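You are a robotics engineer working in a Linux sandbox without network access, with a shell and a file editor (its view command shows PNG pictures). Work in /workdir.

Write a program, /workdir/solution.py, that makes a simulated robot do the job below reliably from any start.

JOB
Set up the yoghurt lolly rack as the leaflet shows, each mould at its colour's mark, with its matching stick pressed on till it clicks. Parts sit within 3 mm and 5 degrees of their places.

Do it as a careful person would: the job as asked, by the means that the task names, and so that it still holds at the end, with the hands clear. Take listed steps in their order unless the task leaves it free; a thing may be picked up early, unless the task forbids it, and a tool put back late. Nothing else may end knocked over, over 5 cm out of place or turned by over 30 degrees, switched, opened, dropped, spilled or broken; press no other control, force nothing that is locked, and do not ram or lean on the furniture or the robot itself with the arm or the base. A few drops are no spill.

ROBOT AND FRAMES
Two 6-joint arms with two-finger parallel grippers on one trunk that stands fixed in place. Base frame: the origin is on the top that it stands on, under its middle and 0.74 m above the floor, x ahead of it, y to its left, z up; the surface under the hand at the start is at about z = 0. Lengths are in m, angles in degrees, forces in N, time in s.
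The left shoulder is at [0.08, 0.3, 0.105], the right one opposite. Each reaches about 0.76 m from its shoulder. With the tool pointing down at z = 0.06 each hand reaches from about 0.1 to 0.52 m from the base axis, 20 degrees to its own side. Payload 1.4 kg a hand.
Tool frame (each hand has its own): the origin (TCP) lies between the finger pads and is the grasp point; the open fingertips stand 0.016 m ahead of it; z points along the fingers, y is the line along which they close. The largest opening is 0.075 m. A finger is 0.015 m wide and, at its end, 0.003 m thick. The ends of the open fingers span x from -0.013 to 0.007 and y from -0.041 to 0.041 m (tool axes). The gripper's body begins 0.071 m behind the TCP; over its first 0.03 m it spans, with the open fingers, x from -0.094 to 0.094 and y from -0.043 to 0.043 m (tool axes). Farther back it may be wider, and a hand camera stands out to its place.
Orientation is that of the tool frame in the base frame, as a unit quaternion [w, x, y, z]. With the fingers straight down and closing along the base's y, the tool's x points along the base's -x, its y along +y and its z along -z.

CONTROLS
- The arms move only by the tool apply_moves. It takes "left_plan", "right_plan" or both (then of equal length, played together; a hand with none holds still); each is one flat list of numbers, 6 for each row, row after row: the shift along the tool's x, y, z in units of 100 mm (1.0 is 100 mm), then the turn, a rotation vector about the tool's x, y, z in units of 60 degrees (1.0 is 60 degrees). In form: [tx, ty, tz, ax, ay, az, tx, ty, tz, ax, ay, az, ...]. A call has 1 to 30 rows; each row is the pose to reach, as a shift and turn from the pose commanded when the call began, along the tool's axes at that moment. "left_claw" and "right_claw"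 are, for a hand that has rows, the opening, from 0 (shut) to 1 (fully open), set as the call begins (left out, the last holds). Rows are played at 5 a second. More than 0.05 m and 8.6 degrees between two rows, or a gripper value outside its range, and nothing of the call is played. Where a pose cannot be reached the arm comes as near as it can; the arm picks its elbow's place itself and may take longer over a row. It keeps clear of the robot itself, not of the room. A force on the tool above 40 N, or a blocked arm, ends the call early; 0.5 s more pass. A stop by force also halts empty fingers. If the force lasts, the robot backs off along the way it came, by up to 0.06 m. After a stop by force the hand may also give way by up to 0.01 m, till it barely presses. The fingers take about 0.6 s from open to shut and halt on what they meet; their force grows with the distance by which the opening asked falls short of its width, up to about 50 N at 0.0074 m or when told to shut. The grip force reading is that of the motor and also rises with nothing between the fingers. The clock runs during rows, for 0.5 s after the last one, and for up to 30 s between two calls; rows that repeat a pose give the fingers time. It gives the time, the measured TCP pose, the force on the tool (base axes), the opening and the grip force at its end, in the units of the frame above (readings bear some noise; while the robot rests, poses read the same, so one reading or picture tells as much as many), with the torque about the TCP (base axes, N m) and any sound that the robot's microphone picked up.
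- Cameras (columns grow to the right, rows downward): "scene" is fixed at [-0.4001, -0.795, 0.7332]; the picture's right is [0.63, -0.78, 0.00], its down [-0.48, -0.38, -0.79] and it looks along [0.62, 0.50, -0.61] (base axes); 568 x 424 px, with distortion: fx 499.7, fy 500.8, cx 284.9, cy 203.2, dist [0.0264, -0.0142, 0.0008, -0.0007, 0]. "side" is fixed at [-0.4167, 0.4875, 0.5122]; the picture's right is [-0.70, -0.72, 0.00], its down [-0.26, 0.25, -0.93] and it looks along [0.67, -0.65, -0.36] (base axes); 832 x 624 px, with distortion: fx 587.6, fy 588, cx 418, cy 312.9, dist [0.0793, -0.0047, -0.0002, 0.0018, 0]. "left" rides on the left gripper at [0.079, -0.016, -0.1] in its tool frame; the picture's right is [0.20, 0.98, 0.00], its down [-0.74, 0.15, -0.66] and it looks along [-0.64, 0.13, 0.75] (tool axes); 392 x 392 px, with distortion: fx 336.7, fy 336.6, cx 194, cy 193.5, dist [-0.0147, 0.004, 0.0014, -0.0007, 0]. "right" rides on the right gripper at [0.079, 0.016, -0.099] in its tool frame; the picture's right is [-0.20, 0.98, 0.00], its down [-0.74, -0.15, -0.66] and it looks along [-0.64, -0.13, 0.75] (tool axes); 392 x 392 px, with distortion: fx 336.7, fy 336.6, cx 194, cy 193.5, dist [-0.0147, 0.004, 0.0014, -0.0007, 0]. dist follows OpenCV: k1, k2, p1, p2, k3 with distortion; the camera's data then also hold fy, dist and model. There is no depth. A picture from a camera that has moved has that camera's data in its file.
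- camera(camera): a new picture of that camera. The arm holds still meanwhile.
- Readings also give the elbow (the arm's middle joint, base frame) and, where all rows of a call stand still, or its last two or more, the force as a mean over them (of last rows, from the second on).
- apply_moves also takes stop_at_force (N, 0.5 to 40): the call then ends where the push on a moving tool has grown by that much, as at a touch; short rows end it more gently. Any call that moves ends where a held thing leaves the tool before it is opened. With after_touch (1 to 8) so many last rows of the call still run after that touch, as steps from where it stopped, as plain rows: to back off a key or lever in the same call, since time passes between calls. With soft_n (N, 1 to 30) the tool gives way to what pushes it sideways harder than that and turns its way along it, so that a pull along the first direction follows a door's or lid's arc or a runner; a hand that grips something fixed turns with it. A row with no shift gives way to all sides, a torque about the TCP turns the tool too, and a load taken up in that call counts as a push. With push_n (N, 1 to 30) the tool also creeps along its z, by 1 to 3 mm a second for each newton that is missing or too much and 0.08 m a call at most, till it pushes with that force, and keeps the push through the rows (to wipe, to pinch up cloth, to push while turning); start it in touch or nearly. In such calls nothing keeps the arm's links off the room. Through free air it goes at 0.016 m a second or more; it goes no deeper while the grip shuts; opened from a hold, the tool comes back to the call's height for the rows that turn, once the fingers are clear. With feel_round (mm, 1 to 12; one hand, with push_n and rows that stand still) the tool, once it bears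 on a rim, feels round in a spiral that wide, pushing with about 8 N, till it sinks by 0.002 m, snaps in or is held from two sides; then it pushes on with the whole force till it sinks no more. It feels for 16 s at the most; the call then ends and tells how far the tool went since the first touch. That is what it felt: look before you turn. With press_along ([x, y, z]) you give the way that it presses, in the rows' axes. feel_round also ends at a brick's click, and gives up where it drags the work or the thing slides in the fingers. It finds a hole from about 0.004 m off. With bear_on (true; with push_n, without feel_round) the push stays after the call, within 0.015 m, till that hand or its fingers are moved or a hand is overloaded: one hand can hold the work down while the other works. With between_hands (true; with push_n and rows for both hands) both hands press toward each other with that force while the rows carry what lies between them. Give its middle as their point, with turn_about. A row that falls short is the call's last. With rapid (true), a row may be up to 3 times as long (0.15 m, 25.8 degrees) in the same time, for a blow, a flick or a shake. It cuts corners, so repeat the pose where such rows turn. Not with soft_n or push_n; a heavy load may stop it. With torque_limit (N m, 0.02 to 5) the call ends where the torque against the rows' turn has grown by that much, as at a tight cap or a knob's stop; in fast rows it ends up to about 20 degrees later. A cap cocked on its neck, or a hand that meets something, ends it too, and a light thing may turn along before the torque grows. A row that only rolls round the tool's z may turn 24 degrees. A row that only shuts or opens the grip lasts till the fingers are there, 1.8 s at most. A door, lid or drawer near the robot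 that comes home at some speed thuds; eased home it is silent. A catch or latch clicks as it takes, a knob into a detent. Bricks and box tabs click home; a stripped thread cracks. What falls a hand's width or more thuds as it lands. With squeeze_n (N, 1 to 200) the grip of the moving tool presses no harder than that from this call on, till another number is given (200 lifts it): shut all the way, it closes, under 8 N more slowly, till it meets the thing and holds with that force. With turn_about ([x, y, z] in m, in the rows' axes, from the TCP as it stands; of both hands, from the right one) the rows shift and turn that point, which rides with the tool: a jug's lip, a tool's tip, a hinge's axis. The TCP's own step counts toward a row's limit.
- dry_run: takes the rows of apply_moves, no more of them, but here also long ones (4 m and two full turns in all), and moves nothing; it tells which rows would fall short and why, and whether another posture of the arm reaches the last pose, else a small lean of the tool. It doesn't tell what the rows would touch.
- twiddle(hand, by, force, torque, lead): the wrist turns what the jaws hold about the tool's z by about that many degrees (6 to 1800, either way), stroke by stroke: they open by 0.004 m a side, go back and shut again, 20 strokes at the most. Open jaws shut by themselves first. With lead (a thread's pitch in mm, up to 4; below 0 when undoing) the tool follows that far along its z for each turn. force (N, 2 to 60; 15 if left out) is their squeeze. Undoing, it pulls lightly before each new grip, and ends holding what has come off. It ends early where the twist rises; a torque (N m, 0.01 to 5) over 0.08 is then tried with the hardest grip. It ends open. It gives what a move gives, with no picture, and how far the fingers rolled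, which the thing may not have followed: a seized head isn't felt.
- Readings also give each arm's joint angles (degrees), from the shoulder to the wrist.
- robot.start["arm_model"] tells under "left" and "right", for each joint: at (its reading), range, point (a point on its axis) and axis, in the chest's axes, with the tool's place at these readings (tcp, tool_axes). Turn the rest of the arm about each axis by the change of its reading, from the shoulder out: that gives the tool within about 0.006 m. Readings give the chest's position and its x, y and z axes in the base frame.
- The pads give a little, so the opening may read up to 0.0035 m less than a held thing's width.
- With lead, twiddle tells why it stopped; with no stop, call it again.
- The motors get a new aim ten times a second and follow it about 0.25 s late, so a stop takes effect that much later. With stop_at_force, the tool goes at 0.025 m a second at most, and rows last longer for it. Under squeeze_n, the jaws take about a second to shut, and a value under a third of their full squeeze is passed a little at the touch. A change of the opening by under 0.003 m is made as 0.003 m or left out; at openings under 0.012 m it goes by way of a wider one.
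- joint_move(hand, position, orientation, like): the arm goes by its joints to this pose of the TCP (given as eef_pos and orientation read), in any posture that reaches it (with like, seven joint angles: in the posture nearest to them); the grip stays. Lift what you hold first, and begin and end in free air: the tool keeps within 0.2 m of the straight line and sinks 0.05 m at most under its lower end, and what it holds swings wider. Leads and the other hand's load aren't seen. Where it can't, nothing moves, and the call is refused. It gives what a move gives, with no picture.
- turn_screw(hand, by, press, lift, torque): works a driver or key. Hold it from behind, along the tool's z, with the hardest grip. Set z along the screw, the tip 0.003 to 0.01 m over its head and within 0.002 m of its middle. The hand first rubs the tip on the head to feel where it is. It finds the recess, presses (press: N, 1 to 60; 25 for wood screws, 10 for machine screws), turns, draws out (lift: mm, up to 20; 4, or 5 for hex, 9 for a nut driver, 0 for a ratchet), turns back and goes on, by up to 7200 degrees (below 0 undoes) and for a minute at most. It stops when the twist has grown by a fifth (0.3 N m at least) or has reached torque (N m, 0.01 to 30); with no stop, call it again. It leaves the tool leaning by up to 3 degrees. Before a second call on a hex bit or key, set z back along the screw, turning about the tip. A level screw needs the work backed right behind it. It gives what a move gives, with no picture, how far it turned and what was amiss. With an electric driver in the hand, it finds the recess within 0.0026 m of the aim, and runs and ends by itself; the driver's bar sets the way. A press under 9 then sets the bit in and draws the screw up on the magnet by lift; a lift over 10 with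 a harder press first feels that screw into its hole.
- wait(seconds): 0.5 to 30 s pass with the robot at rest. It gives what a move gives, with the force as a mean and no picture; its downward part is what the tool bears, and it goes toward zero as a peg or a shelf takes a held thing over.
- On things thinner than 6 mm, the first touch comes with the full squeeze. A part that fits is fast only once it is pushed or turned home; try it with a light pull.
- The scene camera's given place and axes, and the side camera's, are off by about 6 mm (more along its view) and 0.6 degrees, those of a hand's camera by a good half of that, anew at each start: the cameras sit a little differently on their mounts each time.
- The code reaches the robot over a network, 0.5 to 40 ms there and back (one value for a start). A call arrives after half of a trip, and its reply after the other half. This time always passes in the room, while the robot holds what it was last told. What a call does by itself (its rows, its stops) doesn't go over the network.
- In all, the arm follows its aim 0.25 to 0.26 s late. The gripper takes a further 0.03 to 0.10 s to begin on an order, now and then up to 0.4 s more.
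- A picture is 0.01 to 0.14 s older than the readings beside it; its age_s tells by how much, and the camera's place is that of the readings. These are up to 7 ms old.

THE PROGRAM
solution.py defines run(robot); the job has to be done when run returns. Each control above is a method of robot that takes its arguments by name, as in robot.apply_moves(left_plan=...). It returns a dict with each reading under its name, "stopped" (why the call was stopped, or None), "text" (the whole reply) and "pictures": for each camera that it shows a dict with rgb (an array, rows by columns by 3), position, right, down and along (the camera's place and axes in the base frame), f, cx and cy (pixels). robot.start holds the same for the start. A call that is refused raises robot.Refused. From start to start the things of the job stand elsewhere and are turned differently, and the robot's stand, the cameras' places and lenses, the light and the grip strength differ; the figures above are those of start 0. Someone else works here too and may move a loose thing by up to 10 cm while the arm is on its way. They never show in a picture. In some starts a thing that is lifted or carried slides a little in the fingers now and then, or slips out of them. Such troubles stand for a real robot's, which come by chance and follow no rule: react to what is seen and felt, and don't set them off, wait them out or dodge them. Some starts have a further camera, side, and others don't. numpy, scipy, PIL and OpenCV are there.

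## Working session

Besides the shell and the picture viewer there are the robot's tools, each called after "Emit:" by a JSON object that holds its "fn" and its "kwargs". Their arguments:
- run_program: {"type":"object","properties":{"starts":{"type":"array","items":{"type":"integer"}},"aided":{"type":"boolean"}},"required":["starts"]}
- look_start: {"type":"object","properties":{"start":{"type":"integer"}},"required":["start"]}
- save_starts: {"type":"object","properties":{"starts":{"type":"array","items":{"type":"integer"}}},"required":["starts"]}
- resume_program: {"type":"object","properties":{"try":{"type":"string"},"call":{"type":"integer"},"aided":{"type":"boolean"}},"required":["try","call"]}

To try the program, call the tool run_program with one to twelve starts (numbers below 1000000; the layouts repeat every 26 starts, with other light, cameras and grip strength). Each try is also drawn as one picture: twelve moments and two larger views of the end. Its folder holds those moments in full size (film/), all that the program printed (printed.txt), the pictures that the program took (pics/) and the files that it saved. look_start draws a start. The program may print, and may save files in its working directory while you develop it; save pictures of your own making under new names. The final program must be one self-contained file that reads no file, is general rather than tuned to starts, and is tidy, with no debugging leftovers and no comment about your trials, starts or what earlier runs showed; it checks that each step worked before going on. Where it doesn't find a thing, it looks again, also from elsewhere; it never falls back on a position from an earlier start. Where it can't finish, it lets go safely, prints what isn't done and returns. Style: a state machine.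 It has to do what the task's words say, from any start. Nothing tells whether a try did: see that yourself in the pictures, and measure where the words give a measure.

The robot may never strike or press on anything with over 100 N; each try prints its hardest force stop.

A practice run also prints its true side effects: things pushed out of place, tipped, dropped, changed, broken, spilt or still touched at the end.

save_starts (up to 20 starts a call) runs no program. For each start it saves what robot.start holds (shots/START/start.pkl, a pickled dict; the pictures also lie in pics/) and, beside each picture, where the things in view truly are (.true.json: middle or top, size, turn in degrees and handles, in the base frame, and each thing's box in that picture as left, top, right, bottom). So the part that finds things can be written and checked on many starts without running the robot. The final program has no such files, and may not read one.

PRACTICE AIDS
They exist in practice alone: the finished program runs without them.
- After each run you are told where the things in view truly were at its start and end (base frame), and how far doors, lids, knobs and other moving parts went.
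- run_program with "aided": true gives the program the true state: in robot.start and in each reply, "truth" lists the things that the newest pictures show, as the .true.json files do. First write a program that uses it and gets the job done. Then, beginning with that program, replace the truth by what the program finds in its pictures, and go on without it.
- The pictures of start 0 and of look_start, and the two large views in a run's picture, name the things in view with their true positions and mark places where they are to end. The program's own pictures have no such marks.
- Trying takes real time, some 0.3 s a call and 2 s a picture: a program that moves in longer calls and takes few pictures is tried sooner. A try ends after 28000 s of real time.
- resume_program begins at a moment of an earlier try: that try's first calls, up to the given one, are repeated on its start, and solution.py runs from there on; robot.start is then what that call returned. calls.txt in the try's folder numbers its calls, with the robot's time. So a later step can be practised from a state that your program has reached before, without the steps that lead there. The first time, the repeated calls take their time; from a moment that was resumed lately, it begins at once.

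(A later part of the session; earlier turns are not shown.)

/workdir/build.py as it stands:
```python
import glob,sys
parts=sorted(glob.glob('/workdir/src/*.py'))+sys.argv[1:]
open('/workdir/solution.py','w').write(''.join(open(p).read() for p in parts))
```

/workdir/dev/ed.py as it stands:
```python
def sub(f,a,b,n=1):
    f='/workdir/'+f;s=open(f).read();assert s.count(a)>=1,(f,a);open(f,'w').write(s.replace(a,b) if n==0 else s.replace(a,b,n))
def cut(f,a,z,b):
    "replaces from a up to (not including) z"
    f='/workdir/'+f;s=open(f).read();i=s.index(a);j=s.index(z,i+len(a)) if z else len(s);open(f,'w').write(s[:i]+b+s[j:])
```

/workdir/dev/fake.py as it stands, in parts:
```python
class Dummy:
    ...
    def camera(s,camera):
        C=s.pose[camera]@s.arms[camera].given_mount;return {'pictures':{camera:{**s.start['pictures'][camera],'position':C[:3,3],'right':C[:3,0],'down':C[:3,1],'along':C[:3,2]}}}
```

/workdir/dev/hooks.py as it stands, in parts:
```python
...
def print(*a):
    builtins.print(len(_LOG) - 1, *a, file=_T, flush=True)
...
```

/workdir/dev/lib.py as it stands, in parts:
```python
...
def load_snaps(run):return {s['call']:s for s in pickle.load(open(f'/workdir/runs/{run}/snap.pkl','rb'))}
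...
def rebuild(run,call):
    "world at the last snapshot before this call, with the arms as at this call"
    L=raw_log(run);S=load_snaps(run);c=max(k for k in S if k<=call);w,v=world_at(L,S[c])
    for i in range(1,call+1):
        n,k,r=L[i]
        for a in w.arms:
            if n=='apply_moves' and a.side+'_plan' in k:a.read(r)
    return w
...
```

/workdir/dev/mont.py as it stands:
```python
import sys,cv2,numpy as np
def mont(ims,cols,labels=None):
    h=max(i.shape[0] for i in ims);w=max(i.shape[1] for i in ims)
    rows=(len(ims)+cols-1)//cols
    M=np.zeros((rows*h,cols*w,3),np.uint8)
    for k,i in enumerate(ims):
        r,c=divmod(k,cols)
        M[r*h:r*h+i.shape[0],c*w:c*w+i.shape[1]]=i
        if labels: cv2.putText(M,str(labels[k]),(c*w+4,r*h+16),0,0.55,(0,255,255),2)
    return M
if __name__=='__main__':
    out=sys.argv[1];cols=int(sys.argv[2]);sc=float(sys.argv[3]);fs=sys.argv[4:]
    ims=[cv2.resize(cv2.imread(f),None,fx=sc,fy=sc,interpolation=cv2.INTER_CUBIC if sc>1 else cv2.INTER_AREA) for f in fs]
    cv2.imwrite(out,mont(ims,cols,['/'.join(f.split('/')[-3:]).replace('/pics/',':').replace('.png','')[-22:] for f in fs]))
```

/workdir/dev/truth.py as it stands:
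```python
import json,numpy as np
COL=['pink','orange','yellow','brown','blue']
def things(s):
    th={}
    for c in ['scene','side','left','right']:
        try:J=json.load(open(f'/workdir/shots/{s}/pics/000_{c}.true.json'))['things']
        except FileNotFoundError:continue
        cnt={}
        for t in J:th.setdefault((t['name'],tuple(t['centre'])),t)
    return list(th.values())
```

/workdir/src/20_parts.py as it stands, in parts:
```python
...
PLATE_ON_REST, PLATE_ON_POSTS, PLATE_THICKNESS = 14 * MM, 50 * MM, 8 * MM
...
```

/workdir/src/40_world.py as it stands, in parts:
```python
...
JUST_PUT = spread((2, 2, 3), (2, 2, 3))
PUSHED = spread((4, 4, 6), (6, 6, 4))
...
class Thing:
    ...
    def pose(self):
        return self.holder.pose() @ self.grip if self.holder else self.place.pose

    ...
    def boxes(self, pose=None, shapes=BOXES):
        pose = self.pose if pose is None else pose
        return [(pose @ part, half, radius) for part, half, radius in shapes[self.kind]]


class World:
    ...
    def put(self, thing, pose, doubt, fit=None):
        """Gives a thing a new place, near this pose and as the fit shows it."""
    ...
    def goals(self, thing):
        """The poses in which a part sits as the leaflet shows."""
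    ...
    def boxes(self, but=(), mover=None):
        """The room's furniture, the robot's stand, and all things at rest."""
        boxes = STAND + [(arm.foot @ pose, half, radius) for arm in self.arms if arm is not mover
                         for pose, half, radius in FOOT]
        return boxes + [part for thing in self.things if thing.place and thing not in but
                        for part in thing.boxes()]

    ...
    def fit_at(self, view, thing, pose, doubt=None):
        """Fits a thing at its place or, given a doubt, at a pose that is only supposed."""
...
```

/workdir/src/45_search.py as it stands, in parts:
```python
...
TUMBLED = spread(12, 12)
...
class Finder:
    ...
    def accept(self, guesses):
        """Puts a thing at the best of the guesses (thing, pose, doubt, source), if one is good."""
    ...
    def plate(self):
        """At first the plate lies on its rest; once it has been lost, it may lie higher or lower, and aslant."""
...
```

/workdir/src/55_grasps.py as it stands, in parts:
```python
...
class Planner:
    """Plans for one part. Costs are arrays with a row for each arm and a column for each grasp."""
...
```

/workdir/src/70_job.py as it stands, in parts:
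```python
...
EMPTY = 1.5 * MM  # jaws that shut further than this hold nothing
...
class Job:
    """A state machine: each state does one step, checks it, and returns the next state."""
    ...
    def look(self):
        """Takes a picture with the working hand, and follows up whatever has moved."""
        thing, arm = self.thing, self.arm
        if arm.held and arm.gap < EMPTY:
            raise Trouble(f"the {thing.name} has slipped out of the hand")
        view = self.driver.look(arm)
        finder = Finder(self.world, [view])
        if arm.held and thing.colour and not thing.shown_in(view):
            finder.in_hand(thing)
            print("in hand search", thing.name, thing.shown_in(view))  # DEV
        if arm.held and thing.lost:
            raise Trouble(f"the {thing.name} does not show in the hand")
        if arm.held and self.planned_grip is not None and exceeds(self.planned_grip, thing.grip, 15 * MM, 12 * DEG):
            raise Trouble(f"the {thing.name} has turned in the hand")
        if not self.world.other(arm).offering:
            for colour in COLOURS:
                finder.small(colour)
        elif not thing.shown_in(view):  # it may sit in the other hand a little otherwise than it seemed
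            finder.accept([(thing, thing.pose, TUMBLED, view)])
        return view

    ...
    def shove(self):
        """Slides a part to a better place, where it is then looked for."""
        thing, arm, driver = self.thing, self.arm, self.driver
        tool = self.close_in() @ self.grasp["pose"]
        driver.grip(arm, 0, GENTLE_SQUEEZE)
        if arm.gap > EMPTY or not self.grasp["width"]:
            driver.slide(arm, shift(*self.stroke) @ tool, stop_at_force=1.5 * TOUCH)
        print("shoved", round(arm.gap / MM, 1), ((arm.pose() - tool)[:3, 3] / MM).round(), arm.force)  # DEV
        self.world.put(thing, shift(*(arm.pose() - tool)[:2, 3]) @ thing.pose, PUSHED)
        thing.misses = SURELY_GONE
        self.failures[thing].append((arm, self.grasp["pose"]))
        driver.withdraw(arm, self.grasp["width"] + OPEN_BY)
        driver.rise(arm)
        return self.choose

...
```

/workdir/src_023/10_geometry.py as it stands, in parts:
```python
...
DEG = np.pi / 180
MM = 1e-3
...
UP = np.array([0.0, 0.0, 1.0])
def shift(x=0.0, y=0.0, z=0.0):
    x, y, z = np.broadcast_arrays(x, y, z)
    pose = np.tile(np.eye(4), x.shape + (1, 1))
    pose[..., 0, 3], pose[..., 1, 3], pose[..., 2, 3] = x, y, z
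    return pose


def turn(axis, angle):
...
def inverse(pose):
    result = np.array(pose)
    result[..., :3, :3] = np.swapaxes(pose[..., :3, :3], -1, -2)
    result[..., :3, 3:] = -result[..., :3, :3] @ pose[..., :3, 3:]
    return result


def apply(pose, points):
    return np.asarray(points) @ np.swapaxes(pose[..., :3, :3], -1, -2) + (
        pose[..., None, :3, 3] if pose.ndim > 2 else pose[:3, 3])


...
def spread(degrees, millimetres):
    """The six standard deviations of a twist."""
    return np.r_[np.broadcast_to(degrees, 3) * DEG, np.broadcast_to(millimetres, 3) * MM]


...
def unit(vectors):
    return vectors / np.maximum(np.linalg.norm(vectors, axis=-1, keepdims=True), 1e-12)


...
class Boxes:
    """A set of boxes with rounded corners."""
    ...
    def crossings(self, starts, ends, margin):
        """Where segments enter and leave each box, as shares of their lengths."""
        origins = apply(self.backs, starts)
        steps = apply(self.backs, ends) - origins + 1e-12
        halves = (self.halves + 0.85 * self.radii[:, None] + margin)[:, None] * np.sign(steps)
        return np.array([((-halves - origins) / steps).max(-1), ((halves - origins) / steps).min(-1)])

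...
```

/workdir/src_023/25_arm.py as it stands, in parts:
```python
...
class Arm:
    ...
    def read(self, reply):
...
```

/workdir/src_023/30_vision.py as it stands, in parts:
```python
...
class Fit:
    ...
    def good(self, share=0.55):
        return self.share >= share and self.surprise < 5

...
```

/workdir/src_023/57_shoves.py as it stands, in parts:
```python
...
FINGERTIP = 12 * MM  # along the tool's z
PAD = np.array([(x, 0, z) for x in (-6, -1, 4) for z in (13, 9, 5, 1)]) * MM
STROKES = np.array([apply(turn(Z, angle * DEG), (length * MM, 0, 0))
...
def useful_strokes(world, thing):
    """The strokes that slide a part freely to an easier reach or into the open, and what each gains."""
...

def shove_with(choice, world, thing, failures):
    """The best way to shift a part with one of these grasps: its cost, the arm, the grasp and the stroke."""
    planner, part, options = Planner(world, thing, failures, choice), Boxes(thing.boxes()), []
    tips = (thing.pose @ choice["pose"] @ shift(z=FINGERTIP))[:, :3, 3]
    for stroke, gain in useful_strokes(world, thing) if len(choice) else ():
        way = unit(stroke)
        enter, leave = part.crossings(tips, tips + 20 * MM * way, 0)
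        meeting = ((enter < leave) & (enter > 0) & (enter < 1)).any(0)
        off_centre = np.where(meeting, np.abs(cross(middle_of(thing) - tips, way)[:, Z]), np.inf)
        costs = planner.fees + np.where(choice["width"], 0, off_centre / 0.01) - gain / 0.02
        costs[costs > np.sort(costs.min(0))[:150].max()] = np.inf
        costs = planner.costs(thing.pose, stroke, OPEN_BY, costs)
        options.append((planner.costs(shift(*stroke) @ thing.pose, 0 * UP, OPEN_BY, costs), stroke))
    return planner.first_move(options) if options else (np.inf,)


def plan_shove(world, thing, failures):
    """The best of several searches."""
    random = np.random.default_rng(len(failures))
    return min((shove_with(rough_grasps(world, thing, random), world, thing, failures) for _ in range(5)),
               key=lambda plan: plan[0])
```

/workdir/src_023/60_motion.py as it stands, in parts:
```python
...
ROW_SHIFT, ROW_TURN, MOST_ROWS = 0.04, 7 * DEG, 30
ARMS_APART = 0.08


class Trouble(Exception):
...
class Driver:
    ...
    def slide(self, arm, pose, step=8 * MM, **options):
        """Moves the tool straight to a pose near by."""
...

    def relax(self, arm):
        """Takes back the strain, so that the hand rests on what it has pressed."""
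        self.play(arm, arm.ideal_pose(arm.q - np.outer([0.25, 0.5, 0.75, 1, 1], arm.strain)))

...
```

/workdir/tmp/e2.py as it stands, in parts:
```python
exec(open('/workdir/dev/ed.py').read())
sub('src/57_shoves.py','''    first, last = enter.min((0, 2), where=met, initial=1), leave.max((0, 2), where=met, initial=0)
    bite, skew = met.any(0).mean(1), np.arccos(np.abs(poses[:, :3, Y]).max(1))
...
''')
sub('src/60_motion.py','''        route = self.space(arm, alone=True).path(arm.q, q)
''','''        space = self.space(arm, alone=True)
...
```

View /workdir/tmp/a.png

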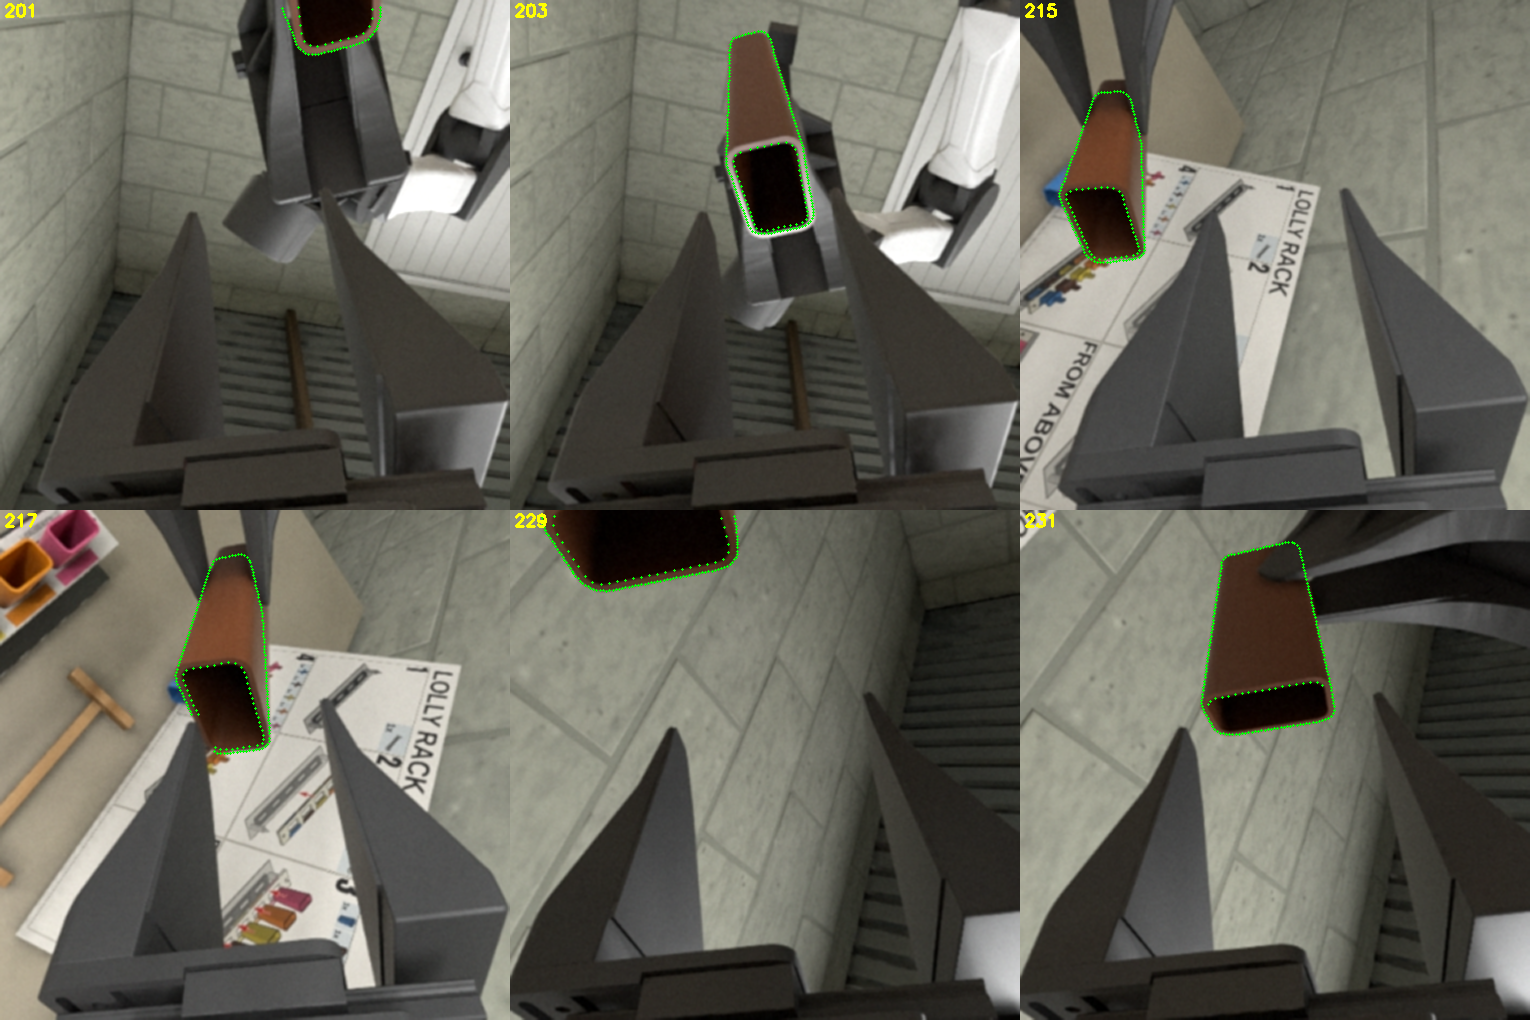

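```bash
cd /workdir && cat > tmp/e.py <<'EOF'
exec(open('/workdir/dev/ed.py').read())
sub('src/70_job.py','''            finder.accept([(thing, thing.pose, TUMBLED, view)])
''','''            fit = self.world.fit_at(view, thing, thing.pose, PUSHED)
            if fit.good() and fit.count >= 50:
                self.world.put(thing, thing.pose, PUSHED, fit)
''')
sub('src/57_shoves.py','''def shove_with(''','''def way_to(thing, poses, way, depth=0.0):
    """How far fingertips in these poses must go this way to be so deep in a part; infinite if that is far."""
    tips, most = (thing.pose @ poses @ shift(z=FINGERTIP))[:, :3, 3], 20 * MM + depth
    enter, leave = Boxes(thing.boxes()).crossings(tips, tips + most * way, -depth)
    return np.where((enter < leave) & (enter > 0) & (enter < 1), most * enter, np.inf).min(0)


def shove_with(''')
sub('src/57_shoves.py','''    planner, part, options = Planner(world, thing, failures, choice), Boxes(thing.boxes()), []
    tips = (thing.pose @ choice["pose"] @ shift(z=FINGERTIP))[:, :3, 3]
    for stroke, gain in useful_strokes(world, thing) if len(choice) else ():
        way = unit(stroke)
        enter, leave = part.crossings(tips, tips + 20 * MM * way, 0)
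        meeting = ((enter < leave) & (enter > 0) & (enter < 1)).any(0)
''','''    planner, options = Planner(world, thing, failures, choice), []
    tips = (thing.pose @ choice["pose"] @ shift(z=FINGERTIP))[:, :3, 3]
    for stroke, gain in useful_strokes(world, thing) if len(choice) else ():
        way = unit(stroke)
        meeting = np.isfinite(np.minimum(way_to(thing, choice["pose"], way), way_to(thing, choice["pose"], -UP, BEARING)))
''')
sub('src/57_shoves.py','''PAD = np''','''BEARING = 5 * MM  # how deep the fingertips are told to press into the top of a part that they drag
PAD = np''')
sub('src/70_job.py','''        if arm.gap > EMPTY or not self.grasp["width"]:
''','''        descent, = way_to(thing, self.grasp["pose"][None], -UP, BEARING)
        if np.isfinite(descent) and not self.grasp["width"]:
            tool = shift(z=-descent) @ tool
            driver.slide(arm, tool, 4 * MM)
            print("bearing", round(descent / MM), ((arm.pose() - tool)[:3, 3] / MM).round(), arm.force)  # DEV
        if arm.gap > EMPTY or not self.grasp["width"]:
''')
EOF
python tmp/e.py && cat > dev/r57.py <<'EOF'
exec(open('/workdir/dev/lib.py').read())
run='023_start56'
for call in map(int,sys.argv[1:]):
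    w=rebuild(run,call);th=w.moulds[3];th.misses=0
    for k in range(2):
        t0=time.time();cost,*m=plan_shove(w,th,[(w.arms[0],shift(z=9)@turn(X,1))]*k)
        if not np.isfinite(cost):print('NONE');continue
        arm,g,d=m;a=th.pose@g['pose']
        print(call,th.pose[:3,3],'%.1f %s d%s lean%.0f w%.0f tip%s'%(cost,arm.side,(d[:2]*1000).round(),np.arccos(-a[2,2])/DEG,g['width']*1000,(apply(g['pose'],(0,0,.012))*1000).round()),way_to(th,g['pose'][None],-UP,BEARING),'%.0fs'%(time.time()-t0))
EOF
python dev/r57.py 260 314 372 437
```

```text
260 [0.239 0.13  0.016] 0.8 left d[-54. -45.] lean31 w0 tip[-14.  23.  59.] [0.014] 34s
260 [0.239 0.13  0.016] 0.8 left d[-54. -45.] lean4 w0 tip[-17.  23.  61.] [0.015] 35s
314 [0.251 0.146 0.014] 1.3 left d[-54. -45.] lean21 w0 tip[-19.  27.  62.] [0.018] 26s
314 [0.251 0.146 0.014] 1.3 left d[-54. -45.] lean24 w0 tip[-9. 26. 51.] [0.017] 27s
372 [0.248 0.121 0.015] 1.4 left d[-61. -35.] lean13 w0 tip[-10.  26.  51.] [0.017] 28s
372 [0.248 0.121 0.015] 1.4 left d[-61. -35.] lean56 w0 tip[-19.  26.  58.] [0.018] 30s
437 [0.245 0.114 0.012] 1.0 left d[-66. -24.] lean17 w0 tip[-11.  26.  48.] [0.018] 27s
437 [0.245 0.114 0.012] 1.0 left d[-66. -24.] lean22 w0 tip[-9. 22. 47.] [0.014] 29s
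```

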